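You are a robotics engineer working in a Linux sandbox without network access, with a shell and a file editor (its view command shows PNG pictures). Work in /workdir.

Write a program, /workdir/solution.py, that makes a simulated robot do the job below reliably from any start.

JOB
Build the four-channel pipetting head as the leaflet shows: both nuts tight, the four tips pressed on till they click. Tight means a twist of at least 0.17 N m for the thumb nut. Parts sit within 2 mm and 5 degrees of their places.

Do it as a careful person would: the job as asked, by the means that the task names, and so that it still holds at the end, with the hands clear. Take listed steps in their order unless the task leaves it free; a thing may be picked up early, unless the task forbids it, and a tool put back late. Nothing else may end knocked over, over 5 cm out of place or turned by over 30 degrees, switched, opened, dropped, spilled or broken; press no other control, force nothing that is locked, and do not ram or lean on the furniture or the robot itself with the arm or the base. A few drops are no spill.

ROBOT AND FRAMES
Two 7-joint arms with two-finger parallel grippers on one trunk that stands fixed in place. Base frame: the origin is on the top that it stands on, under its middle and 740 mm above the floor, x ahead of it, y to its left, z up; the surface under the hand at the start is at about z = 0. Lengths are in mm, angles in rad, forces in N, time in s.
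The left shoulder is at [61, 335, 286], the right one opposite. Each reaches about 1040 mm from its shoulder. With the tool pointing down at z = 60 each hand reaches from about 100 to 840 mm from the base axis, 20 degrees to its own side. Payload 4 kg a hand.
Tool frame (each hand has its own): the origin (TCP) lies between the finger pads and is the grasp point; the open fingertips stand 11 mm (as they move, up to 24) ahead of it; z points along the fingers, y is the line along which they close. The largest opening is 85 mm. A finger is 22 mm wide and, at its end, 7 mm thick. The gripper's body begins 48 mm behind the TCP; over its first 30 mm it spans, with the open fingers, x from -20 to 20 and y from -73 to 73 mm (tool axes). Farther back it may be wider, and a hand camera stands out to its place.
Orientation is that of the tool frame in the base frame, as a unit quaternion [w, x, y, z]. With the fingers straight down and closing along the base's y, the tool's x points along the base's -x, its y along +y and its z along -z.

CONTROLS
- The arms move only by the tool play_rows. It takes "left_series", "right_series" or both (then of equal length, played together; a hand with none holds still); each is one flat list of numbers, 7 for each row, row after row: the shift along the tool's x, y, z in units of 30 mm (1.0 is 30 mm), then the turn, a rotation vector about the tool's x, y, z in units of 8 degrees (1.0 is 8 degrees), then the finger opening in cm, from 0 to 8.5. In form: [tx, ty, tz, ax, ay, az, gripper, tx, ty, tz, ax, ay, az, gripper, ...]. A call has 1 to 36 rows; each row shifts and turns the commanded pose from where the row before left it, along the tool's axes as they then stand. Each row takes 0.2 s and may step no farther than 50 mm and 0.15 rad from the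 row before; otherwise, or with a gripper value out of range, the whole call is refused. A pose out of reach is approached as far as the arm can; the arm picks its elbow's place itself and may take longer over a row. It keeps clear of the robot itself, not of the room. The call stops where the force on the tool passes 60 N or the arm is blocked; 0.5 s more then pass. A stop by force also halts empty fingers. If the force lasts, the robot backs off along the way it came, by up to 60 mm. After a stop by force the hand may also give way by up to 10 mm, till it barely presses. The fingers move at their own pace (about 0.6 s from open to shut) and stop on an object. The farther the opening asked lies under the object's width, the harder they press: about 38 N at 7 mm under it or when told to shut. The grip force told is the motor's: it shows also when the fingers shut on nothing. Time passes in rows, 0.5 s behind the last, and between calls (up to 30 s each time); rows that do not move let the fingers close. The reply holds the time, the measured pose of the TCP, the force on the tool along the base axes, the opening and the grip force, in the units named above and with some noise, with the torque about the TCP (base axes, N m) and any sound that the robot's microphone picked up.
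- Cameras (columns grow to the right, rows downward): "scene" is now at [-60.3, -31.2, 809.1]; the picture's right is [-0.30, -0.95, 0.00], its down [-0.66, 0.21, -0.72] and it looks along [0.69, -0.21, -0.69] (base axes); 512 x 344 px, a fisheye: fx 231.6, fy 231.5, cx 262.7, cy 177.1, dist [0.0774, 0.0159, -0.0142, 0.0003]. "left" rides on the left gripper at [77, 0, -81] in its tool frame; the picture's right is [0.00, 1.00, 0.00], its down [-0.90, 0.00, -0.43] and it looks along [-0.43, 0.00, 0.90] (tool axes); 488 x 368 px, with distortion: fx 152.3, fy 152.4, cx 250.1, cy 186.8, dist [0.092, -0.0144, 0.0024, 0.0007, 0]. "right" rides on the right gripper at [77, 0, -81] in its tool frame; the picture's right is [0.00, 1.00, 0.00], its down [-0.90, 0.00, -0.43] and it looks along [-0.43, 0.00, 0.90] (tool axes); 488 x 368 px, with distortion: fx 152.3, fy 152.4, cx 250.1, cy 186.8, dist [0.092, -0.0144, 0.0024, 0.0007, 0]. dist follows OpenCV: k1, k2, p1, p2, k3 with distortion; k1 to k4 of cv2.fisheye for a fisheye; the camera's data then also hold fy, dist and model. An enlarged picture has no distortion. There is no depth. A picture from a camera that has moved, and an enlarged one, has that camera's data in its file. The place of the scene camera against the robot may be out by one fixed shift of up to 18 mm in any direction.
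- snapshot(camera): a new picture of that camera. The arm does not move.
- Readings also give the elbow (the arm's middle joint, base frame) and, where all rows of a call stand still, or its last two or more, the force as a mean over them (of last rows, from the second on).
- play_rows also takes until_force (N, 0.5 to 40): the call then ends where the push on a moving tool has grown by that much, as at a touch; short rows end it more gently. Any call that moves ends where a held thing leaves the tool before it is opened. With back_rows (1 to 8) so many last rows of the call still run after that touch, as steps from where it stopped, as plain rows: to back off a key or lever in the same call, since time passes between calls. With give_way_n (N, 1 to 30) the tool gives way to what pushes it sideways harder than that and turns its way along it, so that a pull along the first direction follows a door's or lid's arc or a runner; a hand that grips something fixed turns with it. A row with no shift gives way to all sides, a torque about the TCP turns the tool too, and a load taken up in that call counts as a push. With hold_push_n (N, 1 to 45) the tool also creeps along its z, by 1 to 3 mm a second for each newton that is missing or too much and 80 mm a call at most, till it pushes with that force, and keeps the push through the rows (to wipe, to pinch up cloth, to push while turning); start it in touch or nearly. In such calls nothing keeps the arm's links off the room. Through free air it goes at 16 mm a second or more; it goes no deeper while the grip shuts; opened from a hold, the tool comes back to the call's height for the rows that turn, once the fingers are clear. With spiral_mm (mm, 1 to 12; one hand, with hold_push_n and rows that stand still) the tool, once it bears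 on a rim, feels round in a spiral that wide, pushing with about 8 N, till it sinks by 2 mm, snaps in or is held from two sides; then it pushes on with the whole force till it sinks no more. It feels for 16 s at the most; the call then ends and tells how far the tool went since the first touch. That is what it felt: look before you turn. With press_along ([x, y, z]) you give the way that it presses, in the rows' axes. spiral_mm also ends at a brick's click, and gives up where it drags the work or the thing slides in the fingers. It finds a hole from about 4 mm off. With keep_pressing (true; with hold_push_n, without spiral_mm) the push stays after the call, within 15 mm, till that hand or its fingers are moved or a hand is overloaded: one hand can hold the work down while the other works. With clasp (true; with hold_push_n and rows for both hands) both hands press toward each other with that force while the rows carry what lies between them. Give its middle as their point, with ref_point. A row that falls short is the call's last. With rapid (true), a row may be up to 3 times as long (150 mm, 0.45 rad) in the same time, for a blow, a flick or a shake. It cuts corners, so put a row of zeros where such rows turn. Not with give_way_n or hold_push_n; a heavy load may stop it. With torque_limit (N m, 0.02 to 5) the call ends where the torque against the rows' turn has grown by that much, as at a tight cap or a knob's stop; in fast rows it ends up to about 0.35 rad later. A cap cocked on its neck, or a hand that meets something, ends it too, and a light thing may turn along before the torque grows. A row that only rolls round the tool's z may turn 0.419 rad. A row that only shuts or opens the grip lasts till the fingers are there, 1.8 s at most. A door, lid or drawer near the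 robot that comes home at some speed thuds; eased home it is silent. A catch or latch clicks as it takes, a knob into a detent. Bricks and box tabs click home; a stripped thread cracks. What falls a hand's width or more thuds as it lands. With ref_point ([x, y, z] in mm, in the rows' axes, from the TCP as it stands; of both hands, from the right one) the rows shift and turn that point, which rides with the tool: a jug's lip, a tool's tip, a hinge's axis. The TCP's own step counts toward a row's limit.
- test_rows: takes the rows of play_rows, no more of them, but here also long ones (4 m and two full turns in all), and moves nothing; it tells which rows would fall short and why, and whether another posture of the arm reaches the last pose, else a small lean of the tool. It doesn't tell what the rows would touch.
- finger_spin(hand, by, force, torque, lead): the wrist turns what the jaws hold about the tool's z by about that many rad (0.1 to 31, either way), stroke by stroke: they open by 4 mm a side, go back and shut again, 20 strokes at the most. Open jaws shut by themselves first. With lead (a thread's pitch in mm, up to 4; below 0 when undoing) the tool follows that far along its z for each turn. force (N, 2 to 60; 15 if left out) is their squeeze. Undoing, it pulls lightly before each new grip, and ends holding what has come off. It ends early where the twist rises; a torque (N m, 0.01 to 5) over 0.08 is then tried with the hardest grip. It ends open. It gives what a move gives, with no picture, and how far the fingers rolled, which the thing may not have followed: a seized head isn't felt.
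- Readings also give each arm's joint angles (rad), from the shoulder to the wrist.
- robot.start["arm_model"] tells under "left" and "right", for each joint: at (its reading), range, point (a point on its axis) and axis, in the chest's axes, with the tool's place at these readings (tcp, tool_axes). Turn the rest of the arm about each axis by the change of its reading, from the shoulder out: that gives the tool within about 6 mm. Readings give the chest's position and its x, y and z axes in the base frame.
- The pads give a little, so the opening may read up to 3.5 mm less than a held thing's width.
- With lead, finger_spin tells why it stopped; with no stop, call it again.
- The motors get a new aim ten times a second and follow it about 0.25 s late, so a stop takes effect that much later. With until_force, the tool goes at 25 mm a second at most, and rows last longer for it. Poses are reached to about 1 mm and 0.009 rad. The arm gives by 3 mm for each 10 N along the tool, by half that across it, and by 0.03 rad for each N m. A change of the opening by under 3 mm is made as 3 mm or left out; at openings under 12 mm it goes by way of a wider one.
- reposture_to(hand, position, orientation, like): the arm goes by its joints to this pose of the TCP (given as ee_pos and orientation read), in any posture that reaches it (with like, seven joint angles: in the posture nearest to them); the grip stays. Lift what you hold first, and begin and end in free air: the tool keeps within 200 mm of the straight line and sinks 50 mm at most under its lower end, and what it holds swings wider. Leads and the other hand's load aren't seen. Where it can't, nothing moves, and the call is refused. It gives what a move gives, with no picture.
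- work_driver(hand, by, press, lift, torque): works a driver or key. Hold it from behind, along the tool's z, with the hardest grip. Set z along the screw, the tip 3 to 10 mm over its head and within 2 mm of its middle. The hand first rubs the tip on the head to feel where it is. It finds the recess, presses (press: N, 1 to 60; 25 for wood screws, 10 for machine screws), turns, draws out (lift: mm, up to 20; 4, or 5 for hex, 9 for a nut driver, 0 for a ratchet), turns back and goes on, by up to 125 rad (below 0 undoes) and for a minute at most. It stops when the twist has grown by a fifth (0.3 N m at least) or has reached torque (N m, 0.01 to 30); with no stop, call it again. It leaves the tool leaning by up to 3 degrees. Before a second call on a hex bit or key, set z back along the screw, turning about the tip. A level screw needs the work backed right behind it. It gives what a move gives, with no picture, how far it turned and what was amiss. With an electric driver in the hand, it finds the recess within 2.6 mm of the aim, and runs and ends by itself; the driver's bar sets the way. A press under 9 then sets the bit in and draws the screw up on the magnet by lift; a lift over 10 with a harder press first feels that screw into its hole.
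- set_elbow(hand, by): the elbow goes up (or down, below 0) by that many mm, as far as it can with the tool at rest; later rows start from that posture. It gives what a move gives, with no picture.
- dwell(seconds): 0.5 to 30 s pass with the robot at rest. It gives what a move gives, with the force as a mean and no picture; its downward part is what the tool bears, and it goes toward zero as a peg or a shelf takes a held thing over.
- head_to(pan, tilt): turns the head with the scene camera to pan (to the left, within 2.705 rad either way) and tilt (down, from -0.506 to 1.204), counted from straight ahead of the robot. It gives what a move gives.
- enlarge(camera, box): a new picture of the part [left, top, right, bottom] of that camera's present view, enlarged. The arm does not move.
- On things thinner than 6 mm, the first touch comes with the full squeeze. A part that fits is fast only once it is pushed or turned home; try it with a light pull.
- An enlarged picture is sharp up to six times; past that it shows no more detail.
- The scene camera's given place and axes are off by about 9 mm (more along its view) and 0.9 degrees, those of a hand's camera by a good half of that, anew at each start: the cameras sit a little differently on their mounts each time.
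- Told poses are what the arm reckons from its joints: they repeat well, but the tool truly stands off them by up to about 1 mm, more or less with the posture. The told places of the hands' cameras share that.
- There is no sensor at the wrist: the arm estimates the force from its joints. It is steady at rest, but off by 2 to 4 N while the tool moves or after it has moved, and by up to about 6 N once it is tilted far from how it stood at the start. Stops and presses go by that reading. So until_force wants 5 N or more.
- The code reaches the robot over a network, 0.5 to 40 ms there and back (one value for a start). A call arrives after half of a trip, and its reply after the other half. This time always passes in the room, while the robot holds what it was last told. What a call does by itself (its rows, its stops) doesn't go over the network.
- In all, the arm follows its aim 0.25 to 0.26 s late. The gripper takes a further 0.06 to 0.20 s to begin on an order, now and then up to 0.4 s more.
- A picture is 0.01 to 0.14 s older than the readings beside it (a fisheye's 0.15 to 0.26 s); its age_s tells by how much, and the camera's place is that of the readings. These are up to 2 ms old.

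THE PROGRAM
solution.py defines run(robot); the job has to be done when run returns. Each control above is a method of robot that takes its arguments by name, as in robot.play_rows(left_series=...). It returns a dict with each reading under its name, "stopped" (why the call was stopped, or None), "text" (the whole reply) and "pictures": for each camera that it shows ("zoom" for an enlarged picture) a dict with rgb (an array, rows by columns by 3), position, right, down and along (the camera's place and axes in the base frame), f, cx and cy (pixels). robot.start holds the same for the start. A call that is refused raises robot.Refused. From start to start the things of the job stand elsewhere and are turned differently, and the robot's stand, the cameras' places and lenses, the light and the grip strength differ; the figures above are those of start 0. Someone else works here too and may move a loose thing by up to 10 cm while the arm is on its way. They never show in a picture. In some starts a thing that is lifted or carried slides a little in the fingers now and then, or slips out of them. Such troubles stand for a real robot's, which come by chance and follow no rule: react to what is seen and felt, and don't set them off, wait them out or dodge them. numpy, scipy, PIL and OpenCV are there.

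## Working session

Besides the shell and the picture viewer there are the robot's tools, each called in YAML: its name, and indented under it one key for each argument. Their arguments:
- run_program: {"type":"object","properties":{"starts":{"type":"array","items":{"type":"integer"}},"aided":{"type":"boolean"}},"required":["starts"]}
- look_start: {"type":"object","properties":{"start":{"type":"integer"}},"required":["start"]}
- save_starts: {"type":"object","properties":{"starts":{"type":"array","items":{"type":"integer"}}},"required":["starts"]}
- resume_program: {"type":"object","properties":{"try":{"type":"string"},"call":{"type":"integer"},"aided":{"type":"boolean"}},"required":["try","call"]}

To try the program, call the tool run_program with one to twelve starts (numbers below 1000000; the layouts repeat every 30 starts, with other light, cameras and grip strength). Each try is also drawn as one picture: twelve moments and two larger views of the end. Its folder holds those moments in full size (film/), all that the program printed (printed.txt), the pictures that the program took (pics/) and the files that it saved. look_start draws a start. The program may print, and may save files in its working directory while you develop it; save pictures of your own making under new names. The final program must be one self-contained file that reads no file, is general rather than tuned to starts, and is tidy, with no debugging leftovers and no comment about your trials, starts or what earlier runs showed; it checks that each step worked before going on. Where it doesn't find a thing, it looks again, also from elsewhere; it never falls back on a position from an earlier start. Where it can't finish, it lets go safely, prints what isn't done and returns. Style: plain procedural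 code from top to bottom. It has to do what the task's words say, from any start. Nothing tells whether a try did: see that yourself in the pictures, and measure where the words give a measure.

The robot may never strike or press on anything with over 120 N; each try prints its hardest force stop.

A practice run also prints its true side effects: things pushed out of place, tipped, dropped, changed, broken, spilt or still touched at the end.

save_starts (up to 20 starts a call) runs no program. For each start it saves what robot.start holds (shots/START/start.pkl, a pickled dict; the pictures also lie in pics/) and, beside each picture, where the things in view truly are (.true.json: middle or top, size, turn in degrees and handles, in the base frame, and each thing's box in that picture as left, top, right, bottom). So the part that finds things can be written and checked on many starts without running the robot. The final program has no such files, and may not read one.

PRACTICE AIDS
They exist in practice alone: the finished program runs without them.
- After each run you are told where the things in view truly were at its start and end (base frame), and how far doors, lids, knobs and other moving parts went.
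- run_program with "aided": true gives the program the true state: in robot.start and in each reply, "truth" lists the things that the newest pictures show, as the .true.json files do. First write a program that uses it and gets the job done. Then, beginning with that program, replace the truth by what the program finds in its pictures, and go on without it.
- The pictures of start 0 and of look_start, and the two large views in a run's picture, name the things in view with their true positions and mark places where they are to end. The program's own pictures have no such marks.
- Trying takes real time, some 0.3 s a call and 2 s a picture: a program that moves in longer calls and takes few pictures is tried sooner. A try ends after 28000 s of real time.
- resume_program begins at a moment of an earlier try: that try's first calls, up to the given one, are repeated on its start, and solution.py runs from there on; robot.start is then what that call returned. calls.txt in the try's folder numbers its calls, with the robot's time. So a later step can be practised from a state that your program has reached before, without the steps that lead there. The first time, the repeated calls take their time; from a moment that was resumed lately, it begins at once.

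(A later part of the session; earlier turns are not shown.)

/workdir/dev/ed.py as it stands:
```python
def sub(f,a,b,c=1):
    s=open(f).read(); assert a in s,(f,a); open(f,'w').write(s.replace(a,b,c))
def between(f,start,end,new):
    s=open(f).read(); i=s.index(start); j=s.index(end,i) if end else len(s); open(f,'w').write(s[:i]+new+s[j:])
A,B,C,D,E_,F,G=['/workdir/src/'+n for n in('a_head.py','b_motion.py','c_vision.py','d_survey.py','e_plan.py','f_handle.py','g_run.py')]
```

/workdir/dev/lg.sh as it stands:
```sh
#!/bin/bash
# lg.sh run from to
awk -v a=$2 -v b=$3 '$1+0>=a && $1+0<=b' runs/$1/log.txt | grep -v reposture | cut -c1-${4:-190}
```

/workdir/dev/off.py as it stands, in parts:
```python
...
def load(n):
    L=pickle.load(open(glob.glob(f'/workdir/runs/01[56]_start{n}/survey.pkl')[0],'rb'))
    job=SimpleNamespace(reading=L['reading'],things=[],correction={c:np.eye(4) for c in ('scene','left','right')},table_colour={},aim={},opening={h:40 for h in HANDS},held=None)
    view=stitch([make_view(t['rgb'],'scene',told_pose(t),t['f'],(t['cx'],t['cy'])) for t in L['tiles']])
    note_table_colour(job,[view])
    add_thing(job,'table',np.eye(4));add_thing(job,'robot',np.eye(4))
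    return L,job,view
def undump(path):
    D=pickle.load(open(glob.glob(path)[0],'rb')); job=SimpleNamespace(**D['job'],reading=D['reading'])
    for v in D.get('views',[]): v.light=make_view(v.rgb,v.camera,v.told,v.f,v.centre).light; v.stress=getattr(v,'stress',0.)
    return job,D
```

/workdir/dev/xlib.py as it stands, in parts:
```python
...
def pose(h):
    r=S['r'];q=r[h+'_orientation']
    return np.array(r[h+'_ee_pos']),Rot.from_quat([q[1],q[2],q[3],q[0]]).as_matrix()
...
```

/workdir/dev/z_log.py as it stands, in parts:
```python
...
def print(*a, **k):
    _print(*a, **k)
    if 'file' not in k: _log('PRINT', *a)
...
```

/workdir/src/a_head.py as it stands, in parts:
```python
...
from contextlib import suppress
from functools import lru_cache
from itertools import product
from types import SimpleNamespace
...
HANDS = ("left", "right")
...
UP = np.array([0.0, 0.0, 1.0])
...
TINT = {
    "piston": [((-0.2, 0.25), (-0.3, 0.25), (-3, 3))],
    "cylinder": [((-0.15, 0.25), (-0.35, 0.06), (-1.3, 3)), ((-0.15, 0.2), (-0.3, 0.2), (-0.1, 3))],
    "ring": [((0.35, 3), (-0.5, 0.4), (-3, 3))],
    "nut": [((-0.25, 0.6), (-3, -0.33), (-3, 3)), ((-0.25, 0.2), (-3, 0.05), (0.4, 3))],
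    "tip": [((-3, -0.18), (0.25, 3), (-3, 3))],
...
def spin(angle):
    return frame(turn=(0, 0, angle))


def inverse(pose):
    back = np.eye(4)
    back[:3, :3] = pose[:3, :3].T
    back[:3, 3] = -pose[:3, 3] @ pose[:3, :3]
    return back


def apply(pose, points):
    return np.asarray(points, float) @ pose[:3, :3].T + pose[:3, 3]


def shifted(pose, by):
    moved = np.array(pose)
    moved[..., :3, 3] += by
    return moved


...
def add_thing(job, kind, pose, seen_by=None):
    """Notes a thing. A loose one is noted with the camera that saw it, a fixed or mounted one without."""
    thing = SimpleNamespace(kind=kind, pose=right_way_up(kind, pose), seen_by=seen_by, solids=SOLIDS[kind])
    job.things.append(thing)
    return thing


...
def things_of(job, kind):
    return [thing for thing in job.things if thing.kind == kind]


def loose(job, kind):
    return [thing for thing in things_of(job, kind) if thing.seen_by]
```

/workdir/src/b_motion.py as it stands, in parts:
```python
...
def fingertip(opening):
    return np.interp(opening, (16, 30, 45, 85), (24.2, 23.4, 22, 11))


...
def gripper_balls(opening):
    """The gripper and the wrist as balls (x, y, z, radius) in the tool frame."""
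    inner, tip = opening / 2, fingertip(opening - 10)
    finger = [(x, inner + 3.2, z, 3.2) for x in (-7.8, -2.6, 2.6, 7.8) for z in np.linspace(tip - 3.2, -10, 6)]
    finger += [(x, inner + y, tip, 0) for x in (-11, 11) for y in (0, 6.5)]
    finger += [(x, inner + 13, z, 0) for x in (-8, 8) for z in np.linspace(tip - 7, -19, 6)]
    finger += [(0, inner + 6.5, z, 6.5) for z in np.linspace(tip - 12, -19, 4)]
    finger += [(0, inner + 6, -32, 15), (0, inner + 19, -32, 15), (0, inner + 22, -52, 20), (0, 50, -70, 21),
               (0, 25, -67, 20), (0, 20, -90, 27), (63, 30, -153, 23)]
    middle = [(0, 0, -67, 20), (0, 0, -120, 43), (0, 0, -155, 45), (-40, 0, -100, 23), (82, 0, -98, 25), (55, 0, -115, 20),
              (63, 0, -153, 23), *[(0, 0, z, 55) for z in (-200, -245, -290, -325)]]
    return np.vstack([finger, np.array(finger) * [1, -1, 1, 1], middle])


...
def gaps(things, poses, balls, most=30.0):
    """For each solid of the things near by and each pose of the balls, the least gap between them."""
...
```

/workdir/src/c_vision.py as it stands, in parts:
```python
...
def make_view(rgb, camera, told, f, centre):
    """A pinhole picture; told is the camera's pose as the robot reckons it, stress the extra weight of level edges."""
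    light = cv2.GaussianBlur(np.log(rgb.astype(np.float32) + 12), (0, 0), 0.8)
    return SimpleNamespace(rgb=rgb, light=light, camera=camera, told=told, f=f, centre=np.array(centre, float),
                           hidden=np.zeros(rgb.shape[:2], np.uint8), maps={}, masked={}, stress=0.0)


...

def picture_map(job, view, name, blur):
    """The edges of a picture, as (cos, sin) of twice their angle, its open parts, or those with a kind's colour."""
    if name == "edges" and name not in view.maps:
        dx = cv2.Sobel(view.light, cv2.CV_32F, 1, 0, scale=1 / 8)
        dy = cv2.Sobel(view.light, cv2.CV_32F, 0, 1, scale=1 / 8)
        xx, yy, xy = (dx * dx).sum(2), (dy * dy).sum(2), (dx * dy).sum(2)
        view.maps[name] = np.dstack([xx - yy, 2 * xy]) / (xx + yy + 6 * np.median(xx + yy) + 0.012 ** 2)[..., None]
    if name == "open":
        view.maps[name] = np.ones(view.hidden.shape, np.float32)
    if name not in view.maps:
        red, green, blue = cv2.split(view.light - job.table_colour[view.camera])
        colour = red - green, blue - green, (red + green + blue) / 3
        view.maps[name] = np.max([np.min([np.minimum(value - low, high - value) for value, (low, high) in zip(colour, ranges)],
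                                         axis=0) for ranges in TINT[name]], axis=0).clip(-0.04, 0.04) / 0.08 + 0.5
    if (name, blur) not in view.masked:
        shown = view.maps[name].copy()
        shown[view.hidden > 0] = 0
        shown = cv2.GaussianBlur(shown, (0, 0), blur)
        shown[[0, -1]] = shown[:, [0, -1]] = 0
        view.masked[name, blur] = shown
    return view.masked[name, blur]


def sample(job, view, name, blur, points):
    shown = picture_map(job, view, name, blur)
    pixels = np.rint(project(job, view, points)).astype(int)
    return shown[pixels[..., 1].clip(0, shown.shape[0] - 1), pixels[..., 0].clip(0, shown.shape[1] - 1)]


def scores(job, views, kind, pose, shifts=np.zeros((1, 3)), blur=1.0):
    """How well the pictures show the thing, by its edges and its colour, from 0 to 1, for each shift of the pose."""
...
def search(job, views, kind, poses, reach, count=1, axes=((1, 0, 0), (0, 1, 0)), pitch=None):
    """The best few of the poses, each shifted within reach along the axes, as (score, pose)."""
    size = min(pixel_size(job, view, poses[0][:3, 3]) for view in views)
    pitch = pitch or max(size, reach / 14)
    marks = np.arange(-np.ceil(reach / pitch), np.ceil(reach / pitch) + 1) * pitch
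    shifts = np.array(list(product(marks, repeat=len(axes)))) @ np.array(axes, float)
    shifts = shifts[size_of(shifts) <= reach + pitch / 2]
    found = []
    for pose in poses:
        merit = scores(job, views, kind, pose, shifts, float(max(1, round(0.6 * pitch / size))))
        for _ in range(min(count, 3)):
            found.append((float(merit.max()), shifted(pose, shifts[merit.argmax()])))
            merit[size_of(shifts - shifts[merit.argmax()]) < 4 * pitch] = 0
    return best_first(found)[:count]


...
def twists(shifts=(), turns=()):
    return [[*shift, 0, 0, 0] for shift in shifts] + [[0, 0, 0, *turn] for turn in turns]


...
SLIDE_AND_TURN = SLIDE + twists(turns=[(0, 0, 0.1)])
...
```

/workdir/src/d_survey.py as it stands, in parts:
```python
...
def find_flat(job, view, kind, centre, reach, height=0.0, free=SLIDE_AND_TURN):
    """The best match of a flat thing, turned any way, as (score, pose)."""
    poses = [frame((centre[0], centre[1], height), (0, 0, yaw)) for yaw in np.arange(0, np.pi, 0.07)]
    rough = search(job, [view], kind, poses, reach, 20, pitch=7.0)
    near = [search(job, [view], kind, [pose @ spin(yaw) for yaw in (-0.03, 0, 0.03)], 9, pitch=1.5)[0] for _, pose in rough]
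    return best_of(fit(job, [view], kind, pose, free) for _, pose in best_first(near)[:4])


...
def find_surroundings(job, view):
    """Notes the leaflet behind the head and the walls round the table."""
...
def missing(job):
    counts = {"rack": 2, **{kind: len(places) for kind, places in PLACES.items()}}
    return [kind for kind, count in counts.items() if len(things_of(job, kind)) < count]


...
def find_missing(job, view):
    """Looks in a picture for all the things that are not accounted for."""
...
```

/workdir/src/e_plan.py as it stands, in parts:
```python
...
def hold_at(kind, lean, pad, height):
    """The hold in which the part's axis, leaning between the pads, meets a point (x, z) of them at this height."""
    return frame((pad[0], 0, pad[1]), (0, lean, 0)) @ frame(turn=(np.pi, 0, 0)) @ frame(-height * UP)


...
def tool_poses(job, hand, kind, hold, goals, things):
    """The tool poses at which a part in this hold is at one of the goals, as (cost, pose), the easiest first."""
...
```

```bash
cd /workdir && ls runs/027_start43/dbg | tail -8; cat > dev/e13.py <<'E'
exec(open('dev/off.py').read())
job,D=undump(sorted(glob.glob('runs/027_start43/dbg/*.pkl'))[-1])
ring=loose(job,'ring')[0]; print(ring.pose[:3,3], apply(inverse(things_of(job,'base')[0].pose),ring.pose[:3,3]))
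things=[t for t in job.things if t is not ring]
t=time.time(); out=[]
for lean,height,aside,depth in product(np.arange(-0.6,0.61,0.1),(4.5,6.5),(-8,-6,-4,-2,0,2,4,6,8),(2,3.2)):
    hold=hold_at('ring',lean,(aside,fingertip(15.4)-depth),height)
    for hand in HANDS:
        g=tool_poses(job,hand,'ring',hold,[(0,ring.pose)],things)
        if g: out.append((g[0][0],hand,lean,height,aside,depth,gaps(things,g[0][1][None],gripper_balls(25.4)).min()))
print(time.time()-t,len(out))
for o in sorted(out)[:15]: print(o[1],np.array([o[0],*o[2:]]))
E
python3 dev/e13.py
cat > dev/e14.py <<'E'
import resource
exec(open('dev/off.py').read())
m=lambda s: print(s,resource.getrusage(0).ru_maxrss//1024,'MB')
m('imports')
L,job,view=load(3); m('stitch')
job.reading=L['reading']
s,p=find_flat(job,view,'base',(350,0),380,0,SLIDE_AND_TURN+twists([15*UP])); m('base')
base=add_thing(job,'base',shifted(p,-p[2,3]*UP)@spin(np.pi*(p[:3,1]@p[:3,3]<0)))
find_surroundings(job,view); m('surr')
find_missing(job,view); m('missing'); print(missing(job), len(view.masked))
E
python3 dev/e14.py
```

```text
070_seat.jpg
070_seat.pkl
071_loc.jpg
071_loc.pkl
072_held.jpg
072_held.pkl
073_seat.jpg
073_seat.pkl
[357.88  37.85   8.  ] [-82.42  27.     8.  ]
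5.3643434047698975 2
right [ 2.76  0.3   6.5  -4.    2.    0.72]
left [ 2.76  0.3   6.5  -4.    2.    0.72]
imports 79 MB
stitch 254 MB
base 324 MB
surr 350 MB
missing 435 MB
[] 0
```

```bash
cd /workdir && sed -n 84,104p runs/027_start43/log.txt | cut -c1-170; echo; grep -B12 -A8 "PRINT Trying" runs/027_start37/log.txt | cut -c1-200; echo;  grep -B8 -A14 "PRINT Trying" runs/027_start47/log.txt | cut -c1-200
```

```text
 465.7 c313   plan ring [357.88  37.85   8.  ] None 5s
 465.7 c313   plan nut [446.61  34.47   0.  ] ('right', np.float64(1.2), False) 1s
 476.6 c320 locate nut right 0.69 [446.73  33.31   0.  ] tilt 0.00 moved [ 0.12 -1.15  0.  ]  038_loc.jpg
 476.6 c320   plan nut [446.73  33.31   0.  ] ('right', np.float64(0.8), False) 1s
 476.6 c321 grasp nut right hold [ 0.    0.   24.74] lean -0.00 tilt 0.00 roll 0.82 strain 0.00
 481.7 c324   feel 9  off [-0.13 -0.21  0.26] F [-0.6, 1.1, 0.0] 
 487.4 c330   held 1 0.56 0.51 d [-0.01  0.33  0.27] dlean 0.000 open 24.0  039_held.jpg
 490.6 c332   feel 8  off [0.04 0.19 0.9 ] F [0.4, 0.9, -1.0] foot 0.2
 494.2 c335 seat nut 0.59 [ 0.46  0.22 -0.23]  040_seat.jpg real 990
 494.2 c335 set_down nut [456.01  30.41   0.  ] 0.00
 494.2 c335   plan ring [357.88  37.85   8.  ] None 5s
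 494.2 c335   plan nut [456.01  30.41   0.  ] ('right', np.float64(0.8), False) 1s
 504.6 c342 locate nut right 0.68 [456.54  30.65   0.  ] tilt 0.00 moved [0.53 0.23 0.  ]  041_loc.jpg
 504.6 c342   plan nut [456.54  30.65   0.  ] ('right', np.float64(0.8), False) 1s
 504.6 c343 grasp nut right hold [ 0.    0.   24.74] lean -0.00 tilt 0.00 roll 0.83 strain 0.00
 509.9 c346   feel 9  off [-0.04  0.65  0.66] F [-1.1, 1.4, 0.4] 
 515.0 c352   held 1 0.58 0.53 d [-0.04  0.44 -0.07] dlean 0.000 open 24.0  042_held.jpg
 518.2 c354   feel 8  off [0.04 1.12 0.5 ] F [-0.3, 2.6, 0.1] foot -0.2
 521.8 c357 seat nut 0.59 [ 0.44 -0.73 -0.2 ]  043_seat.jpg real 1038
 521.8 c357 set_down nut [455.86  31.38   0.  ] 0.00
 521.8 c357   plan ring [357.88  37.85   8.  ] None 5s

 342.9 c242     test_rows left hand would fall short: row 24, 25, 26, 27, 28, 29 (row 24: the arm would meet the other arm; short by 5.0 mm and 0.0 rad; another posture of the arm reaches the last pos
 351.0 c245     reposture_to left 353.3 [ 0.74 -0.19  0.08  1.07  0.06  0.99 -0.04] [437.8, 68.6, 810.7]
 364.1 c253 locate ring right 0.78 [ 96.12 206.93   0.  ] tilt 0.00 moved [ 0.28 -0.75  0.  ] TRUE d=[-0.88 -0.07 -0.5 ] tilt 0 025_loc.jpg
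 364.1 c254 grasp ring right hold [ 0.   0.  25.5] lean -0.00 tilt 0.00 roll -1.70 strain 0.00
 368.6 c257   feel 9  off [-1.12  0.17  0.5 ] F [-0.9, 0.3, 0.1] 
 378.9 c263   held 1 0.61 0.62 d [-0.   -0.03 -0.6 ] dlean 0.000 open 15.5 TRUE d=[-0.29 -0.94  0.09] tilt 0 026_held.jpg
 384.8 c265   feel 9 touch off [-0.68  0.06  2.1 ] F [0.0, -1.8, 2.1] foot 69.6
 388.5 c268 seat ring 0.38 [ 0.37 -0.42  0.13] TRUE d=[-0.31  0.31 -0.5 ] tilt 0 027_seat.jpg real 825
 393.4 c271     reposture_to right 396.6 [ 0.04 -0.19 -0.    1.07 -0.01  0.98  0.  ] [519.8, -305.8, 809.8]
 404.1 c276     test_rows left hand would fall short: row 9, 10, 11, 12, 13, 14, 15, 16 (row 9: the arm would meet the other arm; short by 7.0 mm and 0.0 rad; another posture of the arm reaches the la
 404.1 c277     test_rows left hand would fall short: row 22, 23, 24, 25, 26, 27, 28, 29 (row 22: the arm would meet the other arm; short by 3.0 mm and 0.0 rad; another posture of the arm reaches the 
 404.1 c278     test_rows left hand would fall short: row 25, 26, 27, 28 (row 25: the arm would meet the other arm; short by 9.0 mm and 0.0 rad; another posture of the arm reaches the last pose)
 404.1 c278 PRINT Trying again: the left hand has no free way to [ 120. -235.   70.].
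 404.1 c279     test_rows left hand would fall short: row 9, 10, 11, 12, 13, 14, 15, 16, 17, 18, 19 (row 9: the arm would meet the other arm; short by 7.0 mm and 0.0 rad; another posture of the arm re
 404.1 c280     test_rows left hand would fall short: row 22, 23, 24, 25, 26, 27, 28, 29, 30, 31, 32 (row 22: the arm would meet the other arm; short by 3.0 mm and 0.0 rad; another posture of the arm 
 404.1 c281     test_rows left hand would fall short: row 25, 26, 27, 28, 29, 30 (row 25: the arm would meet the other arm; short by 5.0 mm and 0.0 rad; another posture of the arm reaches the last pos
 414.8 c288 locate ring left 0.56 [ 119.27 -234.85    0.  ] tilt 0.00 moved [-0.37  0.13  0.  ] TRUE d=[-0.73 -0.85 -0.5 ] tilt 0 028_loc.jpg
 414.8 c289 grasp ring left hold [ 8.11  0.   26.56] lean 0.25 tilt 0.25 roll 1.85 strain 0.15
 420.5 c292   feel 9  off [ 0.35 -0.33  0.66] F [0.3, 0.0, -0.7] 
 426.7 c298   held 1 0.48 0.49 d [-0.07 -0.05 -0.26] dlean 0.000 open 15.5 TRUE d=[-0.78 -1.08 -0.8 ] tilt 0 029_held.jpg
 432.4 c300   feel 9  off [ 0.47 -0.24  2.5 ] F [-1.1, 0.3, 5.7] foot 70.0

 469.6 c295   feel 9  off [ 0.59  0.14 -0.2 ] F [-0.6, -0.4, 0.0] 
 477.1 c301   held 1 0.66 0.67 d [ 0.03  0.16 -0.1 ] dlean 0.000 open 15.8 TRUE d=[ 0.31  0.39 -0.3 ] tilt 0 036_held.jpg
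 482.7 c303   feel 9  off [-0.12 -0.1   2.4 ] F [-2.0, 1.5, 4.4] foot 69.9
 486.3 c306 seat ring 0.35 [-0.21 -0.21  0.16] TRUE d=[ 0.71  0.61 -0.5 ] tilt 0 037_seat.jpg real 1025
 491.9 c309     reposture_to left 494.2 [ 0.63 -0.19  0.04  1.07  0.03  0.98 -0.02] [448.2, 83.2, 810.2]
 508.8 c319 locate ring right 0.73 [130.49  31.6   12.  ] tilt 0.00 moved [ 1.34 -0.15  0.  ] TRUE d=[ 0.49 -0.4  -0.5 ] tilt 0 038_loc.jpg
 508.8 c320 grasp ring right hold [ 0.   0.  25.5] lean -0.00 tilt 0.00 roll 1.37 strain 0.49
 514.7 c323   feel 9  off [ 1.11 -1.1  -0.4 ] F [-0.3, -2.0, 1.0] 
 517.8 c325 PRINT Trying again: the seal ring cannot be put there as it is held.
 524.7 c330   held 1 0.59 0.61 d [ 0.02  0.03 -0.18] dlean 0.000 open 15.8 TRUE d=[0.64 0.24 0.39] tilt 0 039_held.jpg
 527.8 c332   feel 8  off [ 1.16 -0.11 -0.3 ] F [-0.6, -0.4, 0.8] foot 2.0
 531.4 c335 seat ring 0.62 [-0.16  0.    0.27] TRUE d=[ 0.73  0.24 -0.5 ] tilt 0 040_seat.jpg real 1098
 531.4 c335 set_down ring [425.73 -63.76   0.  ] 0.00
 536.3 c342 locate ring right 0.77 [306.89   5.5    0.  ] tilt 0.00 moved [1.05 1.42 0.  ] TRUE d=[-0.11 -0.5  -0.5 ] tilt 0 041_loc.jpg
 536.3 c343 grasp ring right hold [ 0.   0.  25.5] lean -0.00 tilt 0.00 roll 1.42 strain 0.30
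 540.9 c346   feel 9  off [0.51 0.2  0.7 ] F [-0.1, -1.2, 2.6] 
 547.7 c352   held 1 0.63 0.64 d [ 0.02  0.07 -0.04] dlean 0.000 open 15.1 TRUE d=[ 0.48 -0.   -0.1 ] tilt 0 042_held.jpg
 553.4 c354   feel 9  off [0.63 0.05 2.6 ] F [-2.5, -2.2, 9.5] foot 70.1
 557.6 c357 seat ring 0.40 [0.43 0.19 0.16] TRUE d=[-0.49 -0.4  -0.5 ] tilt 0 043_seat.jpg real 1148
 562.9 c364 locate ring right 0.71 [425.61 -63.85   0.  ] tilt 0.00 moved [-0.12 -0.09  0.  ] TRUE d=[ 0.61  0.15 -0.5 ] tilt 0 044_loc.jpg
 562.9 c365 grasp ring right hold [ 0.   0.  25.5] lean -0.00 tilt 0.00 roll 1.73 strain 0.07
 567.5 c368   feel 9  off [0.09 0.25 0.8 ] F [0.6, -2.0, 0.5] 
 573.9 c374   held 1 0.66 0.65 d [ 0.02  0.06 -0.1 ] dlean 0.000 open 15.8 TRUE d=[ 0.41 -0.07 -0.1 ] tilt 0 045_held.jpg
```

```bash
cd /workdir && grep -B4 -A7 "PRINT Trying" runs/027_start48/log.txt | cut -c1-200; echo;  grep -B5 -A9 "PRINT Trying" runs/027_start49/log.txt | cut -c1-200; echo; dev/lg.sh runs/027_start45 715 770 190; grep -h "finger_spin" runs/027*/log.txt | grep -A1 stopped | cut -c1-160 | head -50
```

```text
 327.2 c219   held 1 0.74 0.75 d [0.02 0.19 0.11] dlean 0.000 open 15.6 TRUE d=[0.41 0.8  0.7 ] tilt 1 021_held.jpg
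 332.9 c221   feel 9  off [0.14 0.28 2.9 ] F [-2.9, 3.2, 6.2] foot 70.4
 337.0 c224 seat ring 0.27 [-0.35  0.65  0.13] TRUE d=[ 0.89  0.35 -0.5 ] tilt 0 022_seat.jpg real 752
 343.7 c231 locate ring left 0.00 [446.34  27.21  -5.55] tilt 1.01 moved [-3.03 17.09 -7.65] TRUE d=[  6.22 -13.61  -8.15] tilt 0 023_loc.jpg
 343.7 c231 PRINT Trying again: the seal ring is not where it was.
 349.5 c234 update left gone [] missing [] 024_upd.jpg
 349.5 c234     new ring [487.61 -57.31   0.  ] tilt 0.00 TRUE d=[ 0.61 -0.31 -0.5 ] tilt 0
 354.3 c241 locate ring left 0.84 [437.29  43.21   0.  ] tilt 0.00 moved [ 2.19 -0.54  0.  ] TRUE d=[ 0.29  0.21 -0.5 ] tilt 0 025_loc.jpg
 354.3 c242 grasp ring left hold [ 0.   0.  25.5] lean -0.00 tilt 0.00 roll 1.44 strain 0.00
 358.9 c245   feel 9  off [0.31 0.19 0.6 ] F [-1.0, 0.5, -0.2] 
 368.9 c251   held 1 0.79 0.80 d [ 0.03  0.2  -0.63] dlean 0.000 open 16.1 TRUE d=[ 0.63  0.92 -0.5 ] tilt 0 026_held.jpg
 374.6 c253   feel 9  off [0.26 0.27 2.1 ] F [-2.4, 4.0, 5.1] foot 69.6

 295.7 c192 seat guide 0.39 [-0.11 -0.09 -0.13] TRUE d=[ 0.21 -0.19 -0.  ] tilt 0 018_seat.jpg real 679
 298.7 c195     reposture_to right 301.0 [ 0.79 -0.19  0.04  1.07  0.04  0.99 -0.02] [403.4, -23.9, 809.7]
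 309.6 c202 locate ring left 0.77 [524.86 207.66   0.  ] tilt 0.00 moved [-2.12 -2.4   0.  ] TRUE d=[-0.14 -0.34 -0.5 ] tilt 0 019_loc.jpg
 309.6 c203 grasp ring left hold [ 0.   0.  25.5] lean -0.00 tilt 0.00 roll 1.24 strain 0.00
 314.1 c206   feel 9  off [1.34 0.14 0.7 ] F [-0.8, 0.7, 1.6] 
 319.3 c209 PRINT Trying again: the fingers did not get round the seal ring.
 325.7 c212 update left gone [] missing [] 020_upd.jpg
 325.7 c212     new ring [602.61 204.12   0.  ] tilt 0.00 TRUE d=[ 0.61  0.12 -0.5 ] tilt 0
 331.1 c215     reposture_to left 333.4 [-0.04 -0.19  0.    1.07 -0.    0.98  0.  ] [519.6, 350.2, 810.5]
 342.6 c222 locate ring right 0.65 [328.63 266.68   0.  ] tilt 0.00 moved [-1.33  0.92  0.  ] TRUE d=[-0.37 -0.32 -0.5 ] tilt 0 021_loc.jpg
 342.6 c223 grasp ring right hold [ 0.   0.  25.5] lean -0.00 tilt 0.00 roll -0.95 strain 0.36
 347.2 c226   feel 9  off [-0.13  0.82  1.3 ] F [-1.1, -2.9, 1.1] 
 355.8 c232   held 1 0.61 0.62 d [ 0.03  0.14 -0.19] dlean 0.000 open 15.2 TRUE d=[ 0.35 -1.12 -0.5 ] tilt 1 022_held.jpg
 361.5 c234   feel 9  off [0.38 0.85 2.  ] F [-1.3, -1.3, 5.7] foot 69.5
 365.6 c237 seat ring 0.29 [ 0.46 -0.22  0.1 ] TRUE d=[ 0.06  0.31 -0.5 ] tilt 0 023_seat.jpg real 796

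 822.0 c469     finger_spin stopped: the twist at the wrist rose to the torque asked for
 822.0 c469     finger_spin left 860.2 [ 0.15  0.62 -1.01  1.88  0.64  0.98  2.11] [329.9, 33.4, 155.3] fingers rolled: 5.794 strokes: 4
--
 750.0 c444     finger_spin stopped: the twist at the wrist rose to the torque asked for
 750.0 c444     finger_spin right 797.7 [ 0.68  0.25 -0.38  2.15  0.14  0.76 -0.41] [230.0, -67.2, 158.4] fingers rolled: 6.51 strokes: 5
 797.7 c445     finger_spin stopped: the twist at the wrist rose to the torque asked for
 797.7 c445     finger_spin right 808.5 [ 0.69  0.25 -0.37  2.15  0.14  0.76 -0.45] [229.9, -67.2, 158.3] fingers rolled: 0.017 strokes: 2
--
 830.5 c439     finger_spin stopped: the twist at the wrist rose to the torque asked for
 830.5 c439     finger_spin right 842.2 [ 1.28  0.3   0.5   2.09 -0.2   0.79 -0.07] [279.9, -67.3, 158.2] fingers rolled: 0.035 strokes: 2
 842.2 c440     finger_spin stopped: the twist at the wrist rose to the torque asked for
 842.2 c440     finger_spin right 853.5 [ 1.29  0.3   0.52  2.09 -0.2   0.8  -0.19] [279.8, -67.3, 158.2] fingers rolled: 0.035 strokes: 2
--
 779.6 c437     finger_spin stopped: the twist at the wrist rose to the torque asked for
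 779.6 c437     finger_spin right 818.0 [ 1.3   0.54  0.34  1.67 -0.21  0.97 -2.15] [280.0, 82.7, 155.6] fingers rolled: 5.603 strokes: 4
 818.0 c438     finger_spin stopped: the twist at the wrist rose to the torque asked for
 818.0 c438     finger_spin right 828.9 [ 1.31  0.54  0.35  1.67 -0.22  0.96 -2.19] [280.0, 82.8, 155.6] fingers rolled: 0.017 strokes: 2
--
 876.5 c508     finger_spin stopped: the twist at the wrist rose to the torque asked for
 876.5 c508     finger_spin left 914.8 [ 0.31  0.66 -0.93  1.75  0.61  1.04  2.02] [330.0, -16.2, 157.7] fingers rolled: 5.62 strokes: 4
 914.8 c509     finger_spin stopped: the twist at the wrist rose to the torque asked for
 914.8 c509     finger_spin left 926.2 [ 0.3   0.68 -0.96  1.75  0.63  1.05  2.13] [330.0, -16.3, 157.4] fingers rolled: 0.017 strokes: 2
--
 899.8 c515     finger_spin stopped: the twist at the wrist rose to the torque asked for
 899.8 c515     finger_spin left 937.9 [ 0.19  0.58 -0.94  1.89  0.59  0.94  1.81] [329.8, 33.4, 152.6] fingers rolled: 5.777 strokes: 4
 937.9 c516     finger_spin stopped: the twist at the wrist rose to the torque asked for
 937.9 c516     finger_spin left 949.0 [ 0.2   0.59 -0.94  1.89  0.6   0.95  1.83] [329.5, 33.3, 152.0] fingers rolled: 0.017 strokes: 2
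--
 972.4 c559     finger_spin stopped: the twist at the wrist rose to the torque asked for
 972.4 c559     finger_spin left 1010.8 [ 0.57  0.73 -0.89  1.61  0.64  1.09  1.99] [281.0, -97.3, 156.3] fingers rolled: 5.62 strokes: 4
1010.8 c560     finger_spin stopped: the twist at the wrist rose to the torque asked for
1010.8 c560     finger_spin left 1022.0 [ 0.56  0.73 -0.91  1.61  0.65  1.1   2.06] [281.2, -97.4, 156.4] fingers rolled: 0.017 strokes: 2
--
 753.6 c444     finger_spin stopped: the twist at the wrist rose to the torque asked for
 753.6 c444     finger_spin left 791.9 [ 0.18  0.61 -0.98  1.88  0.62  0.97  2.02] [330.2, 33.3, 152.1] fingers rolled: 5.794 strokes: 4
 791.9 c445     finger_spin stopped: the twist at the wrist rose to the torque asked for
 791.9 c445     finger_spin left 802.9 [ 0.16  0.63 -1.01  1.88  0.65  0.99  2.12] [330.1, 33.3, 152.1] fingers rolled: 0.035 strokes: 2
--
 823.1 c456     finger_spin stopped: the twist at the wrist rose to the torque asked for
 823.1 c456     finger_spin left 861.7 [-0.02  0.57 -1.2   2.07  0.65  0.95  1.98] [279.9, 82.9, 155.1] fingers rolled: 5.952 strokes: 4awk: fatal: cannot open file `runs/runs/027_start45/log.txt' for reading: No such file or directory
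```

```bash
cd /workdir && cat dev/lg.sh; dev/lg.sh 027_start45 722 775 190; echo; dev/lg.sh 027_start45 540 660 170 | grep -v "feel\|reposture"; echo;  dev/lg.sh 027_start39 680 860 170; dev/lg.sh 027_start30 285 315 190
```

```text
#!/bin/bash
# lg.sh run from to
awk -v a=$2 -v b=$3 '$1+0>=a && $1+0<=b' runs/$1/log.txt | grep -v reposture | cut -c1-${4:-190}
 724.1 c478   feel 9  off [ 0.33 -0.47  0.46] F [3.8, 3.2, 3.0] 
 732.8 c484   held 1 0.55 0.50 d [-0.02  0.11 -0.55] dlean 0.000 open 23.5  056_held.jpg
 736.0 c486   feel 9 touch off [-0.43  0.04  9.  ] F [0.5, 1.0, 1.5] foot 139.8
 739.5 c491   held 1 0.57 0.59 d [-0.93  0.24  1.04] dlean 0.011 open 23.5  057_held.jpg
 742.8 c493   feel 9 touch off [0.57 0.24 9.9 ] F [0.1, 1.6, 0.5] foot 140.7
 746.8 c496   feel 9 touch off [-0.83 -0.72  9.7 ] F [0.8, 1.3, 1.0] foot 140.5
 750.7 c499   feel 9 touch off [ 0.84  0.94 10.3 ] F [-0.1, 1.0, 2.3] foot 141.1
 754.2 c504   held 1 0.56 0.59 d [-0.8   0.22  0.89] dlean 0.013 open 23.5  058_held.jpg
 757.6 c506   feel 9  off [ 0.74 -0.29  2.3 ] F [1.2, 1.7, 5.5] foot 133.1
 761.8 c509 seat nut 0.66 [-0.66  0.96 -0.12]  059_seat.jpg real 1528
 766.7 c512   feel 9  off [ 0.47 -0.33 -0.2 ] F [1.6, 2.7, 2.4] 
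 766.7 c513     finger_spin left 828.3 [ 0.09  0.7  -1.17  1.87  0.75  1.08  2.7 ] [329.9, 33.3, 158.4] fingers rolled: 16.005 strokes: 6

 558.5 c373 update right gone [] missing [] 042_upd.jpg
 558.5 c373     new cylinder [ 514.97 -258.41    8.  ] tilt 1.57 TRUE d=[ 1.51 -0.03  0.  ] tilt 90
 558.5 c373   plan cylinder [ 514.97 -258.41    8.  ] ('right', np.float64(6.0), False) 8s
 574.1 c380 locate cylinder right 0.58 [ 513.76 -258.72    8.  ] tilt 1.54 moved [-0.79 -0.32  0.9 ] TRUE d=[ 0.72 -0.34  0.9 ] tilt 90 043_loc.jpg
 574.1 c380   plan cylinder [ 513.76 -258.72    8.  ] ('right', np.float64(6.1), False) 8s
 574.1 c381 grasp cylinder right hold [-32.91   0.    30.22] lean -1.30 tilt 0.24 roll -1.16 strain 0.00
 603.1 c391   held 1 0.50 0.49 d [-0.06 -0.09 -0.21] dlean 0.000 open 15.7 TRUE d=[-0.44 -0.04  1.02] tilt 91 044_held.jpg
 609.9 c396 seat cylinder 0.63 [ 0.94 -0.42  0.17] TRUE d=[-0.14  0.61  0.02] tilt 90 045_seat.jpg real 1230
 609.9 c396 set_down cylinder [187.51 130.59   8.  ] 1.57
 609.9 c396   plan cylinder [187.51 130.59   8.  ] ('right', np.float64(3.6), False) 2s
 616.0 c403 locate cylinder right 0.70 [187.76 130.55   8.  ] tilt 1.55 moved [ 0.25 -0.4   0.52] TRUE d=[0.12 0.21 0.54] tilt 90 046_loc.jpg
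 616.0 c403   plan cylinder [187.76 130.55   8.  ] ('right', np.float64(3.5), False) 2s
 616.0 c404 grasp cylinder right hold [-17.35  -0.    32.15] lean -1.05 tilt 0.50 roll 0.82 strain 0.00
 637.9 c414   held 1 0.67 0.65 d [-0.35 -0.19  0.2 ] dlean 0.000 open 15.7 TRUE d=[-0.12  0.72  0.31] tilt 1 047_held.jpg
 644.7 c419 seat cylinder 0.81 [-0.62  0.86 -0.03] TRUE d=[ 0.73  0.3  -0.35] tilt 0 048_seat.jpg real 1301
 644.7 c419 set_down cylinder [454.74   5.29   0.  ] 0.00
 651.4 c426 locate cylinder right 0.61 [454.67   5.22   0.  ] tilt 0.00 moved [-0.06 -0.08 -0.  ] TRUE d=[ 0.67  0.22 -0.35] tilt 0 049_loc.jpg
 651.4 c427 grasp cylinder right hold [ 0.   0.  42.2] lean -0.00 tilt 0.00 roll -1.69 strain 0.00

 691.8 c437     finger_spin right 758.4 [ 1.74  1.29  2.05  2.09 -1.08  1.81 -2.84] [280.9, -67.4, 159.8] fingers rolled: 13.963 strokes: 5
 758.4 c438     finger_spin right 830.5 [ 1.24  0.29  0.46  2.08 -0.18  0.79  0.19] [280.0, -67.2, 158.3] fingers rolled: 8.378 strokes: 4
 830.5 c439     finger_spin stopped: the twist at the wrist rose to the torque asked for
 830.5 c439     finger_spin right 842.2 [ 1.28  0.3   0.5   2.09 -0.2   0.79 -0.07] [279.9, -67.3, 158.2] fingers rolled: 0.035 strokes: 2
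 842.2 c440     finger_spin stopped: the twist at the wrist rose to the torque asked for
 842.2 c440     finger_spin right 853.5 [ 1.29  0.3   0.52  2.09 -0.2   0.8  -0.19] [279.8, -67.3, 158.2] fingers rolled: 0.035 strokes: 2
 856.9 c442 tightened [279.66 -67.03 133.3 ] 
 294.2 c194   held 1 0.70 0.69 d [-0.02 -0.1  -0.26] dlean 0.000 open 30.1 TRUE d=[ 0.25 -0.6  -0.1 ] tilt 0 017_held.jpg
 298.9 c196   feel 9 touch off [ 0.44 -0.25 58.1 ] F [0.0, 0.3, -2.1] foot 117.6
 302.2 c201   held 1 0.70 0.69 d [-0.19 -0.   -0.09] dlean -0.001 open 30.1 TRUE d=[-0.35 -0.05 -0.4 ] tilt 0 018_held.jpg
 310.8 c203   feel 9 touch off [0.24 0.15 2.5 ] F [-0.3, 0.4, 0.8] foot 62.0
 314.4 c206 seat guide 0.51 [ 0.15  0.03 -0.02] TRUE d=[ 0.26 -0.2  -0.  ] tilt 0 019_seat.jpg real 694
```

```bash
cd /workdir && python3 - <<'E'
exec(open('dev/ed.py').read())
# memory
sub(A,'from functools import lru_cache\n','from functools import lru_cache, reduce\n')
sub(C,'light = cv2.GaussianBlur(np.log(rgb.astype(np.float32) + 12), (0, 0), 0.8)','light = cv2.GaussianBlur(np.log(np.arange(12, 268, dtype=np.float32))[rgb], (0, 0), 0.8)')
between(C,'def picture_map(','def sample(','''def edge_map(view):
    """The edges of a picture, as (cos, sin) of twice their angle."""
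    xx = yy = xy = 0
    for channel in cv2.split(view.light):
        dx, dy = cv2.Sobel(channel, -1, 1, 0, scale=1 / 8), cv2.Sobel(channel, -1, 0, 1, scale=1 / 8)
        xx, yy, xy = xx + dx * dx, yy + dy * dy, xy + dx * dy
    return np.dstack([xx - yy, 2 * xy]) / (xx + yy + 6 * np.median(xx + yy) + 0.012 ** 2)[..., None]


def tint_map(job, view, kind):
    """How well each pixel has a kind's colour, from 0 to 1."""
    mix = np.array([[1, -1, 0], [0, -1, 1], [1 / 3, 1 / 3, 1 / 3]])
    colour = cv2.split(cv2.transform(view.light, np.column_stack([mix, -mix @ job.table_colour[view.camera]])))
    within = (reduce(np.minimum, (np.minimum(value - low, high - value) for value, (low, high) in zip(colour, ranges)))
              for ranges in TINT[kind])
    return reduce(np.maximum, within).clip(-0.04, 0.04) / 0.08 + 0.5


def picture_map(job, view, name, blur):
    """The "edges" of a picture, its "open" parts or those with a kind's colour, without what is hidden."""
    if name not in view.maps:
        whole = edge_map(view) if name == "edges" else view.hidden * 0 + 1 if name == "open" else tint_map(job, view, name)
        view.maps[name] = whole.astype(np.float16)
    if (name, blur) not in view.masked:
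        shown = view.maps[name].astype(np.float32)
        shown[view.hidden > 0] = 0
        shown = cv2.GaussianBlur(shown, (0, 0), blur)
        shown[[0, -1]] = shown[:, [0, -1]] = 0
        view.masked = {**dict(list(view.masked.items())[-11:]), (name, blur): shown}
    return view.masked[name, blur]


''')
sub(C,'''        merit = scores(job, views, kind, pose, shifts, float(max(1, round(0.6 * pitch / size))))
''','''        merit = np.concatenate([scores(job, views, kind, pose, shifts[first:first + 3000], blur)
                                for first in range(0, len(shifts), 3000)])
''')
sub(C,'''    found = []
    for pose in poses:
        merit''','''    found, blur = [], float(max(1, round(0.6 * pitch / size)))
    for pose in poses:
        merit''')
# gripper box
sub(B,'''    middle = [(0, 0, -67, 20), (0, 0, -120, 43), (0, 0, -155, 45), (-40, 0, -100, 23), (82, 0, -98, 25), (55, 0, -115, 20),
              (63, 0, -153, 23), *[(0, 0, z, 55) for z in (-200, -245, -290, -325)]]
''','''    finger += [(-43, 4, -95, 13), (-43, 4, -108, 13), (-55, 5, -83, 0), *[(-55, 15, z, 0) for z in (-83, -101, -120)]]
    middle = [(0, 0, -67, 20), (0, 0, -120, 43), (0, 0, -155, 45), (82, 0, -98, 25), (55, 0, -115, 20),
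              (63, 0, -153, 23), *[(0, 0, z, 55) for z in (-200, -245, -290, -325)]]
''')
E
python3 dev/e14.py; python3 dev/e13.py
```

```text
imports 79 MB
stitch 254 MB
base 254 MB
surr 271 MB
missing 340 MB
[] 0
[357.88  37.85   8.  ] [-82.42  27.     8.  ]
5.559807062149048 4
right [ 2.38  0.3   6.5  -4.    2.    0.72]
left [ 2.38  0.3   6.5  -4.    2.    0.72]
right [ 2.7   0.3   6.5  -2.    2.    0.75]
left [ 2.72  0.3   6.5  -2.    2.    0.75]
```

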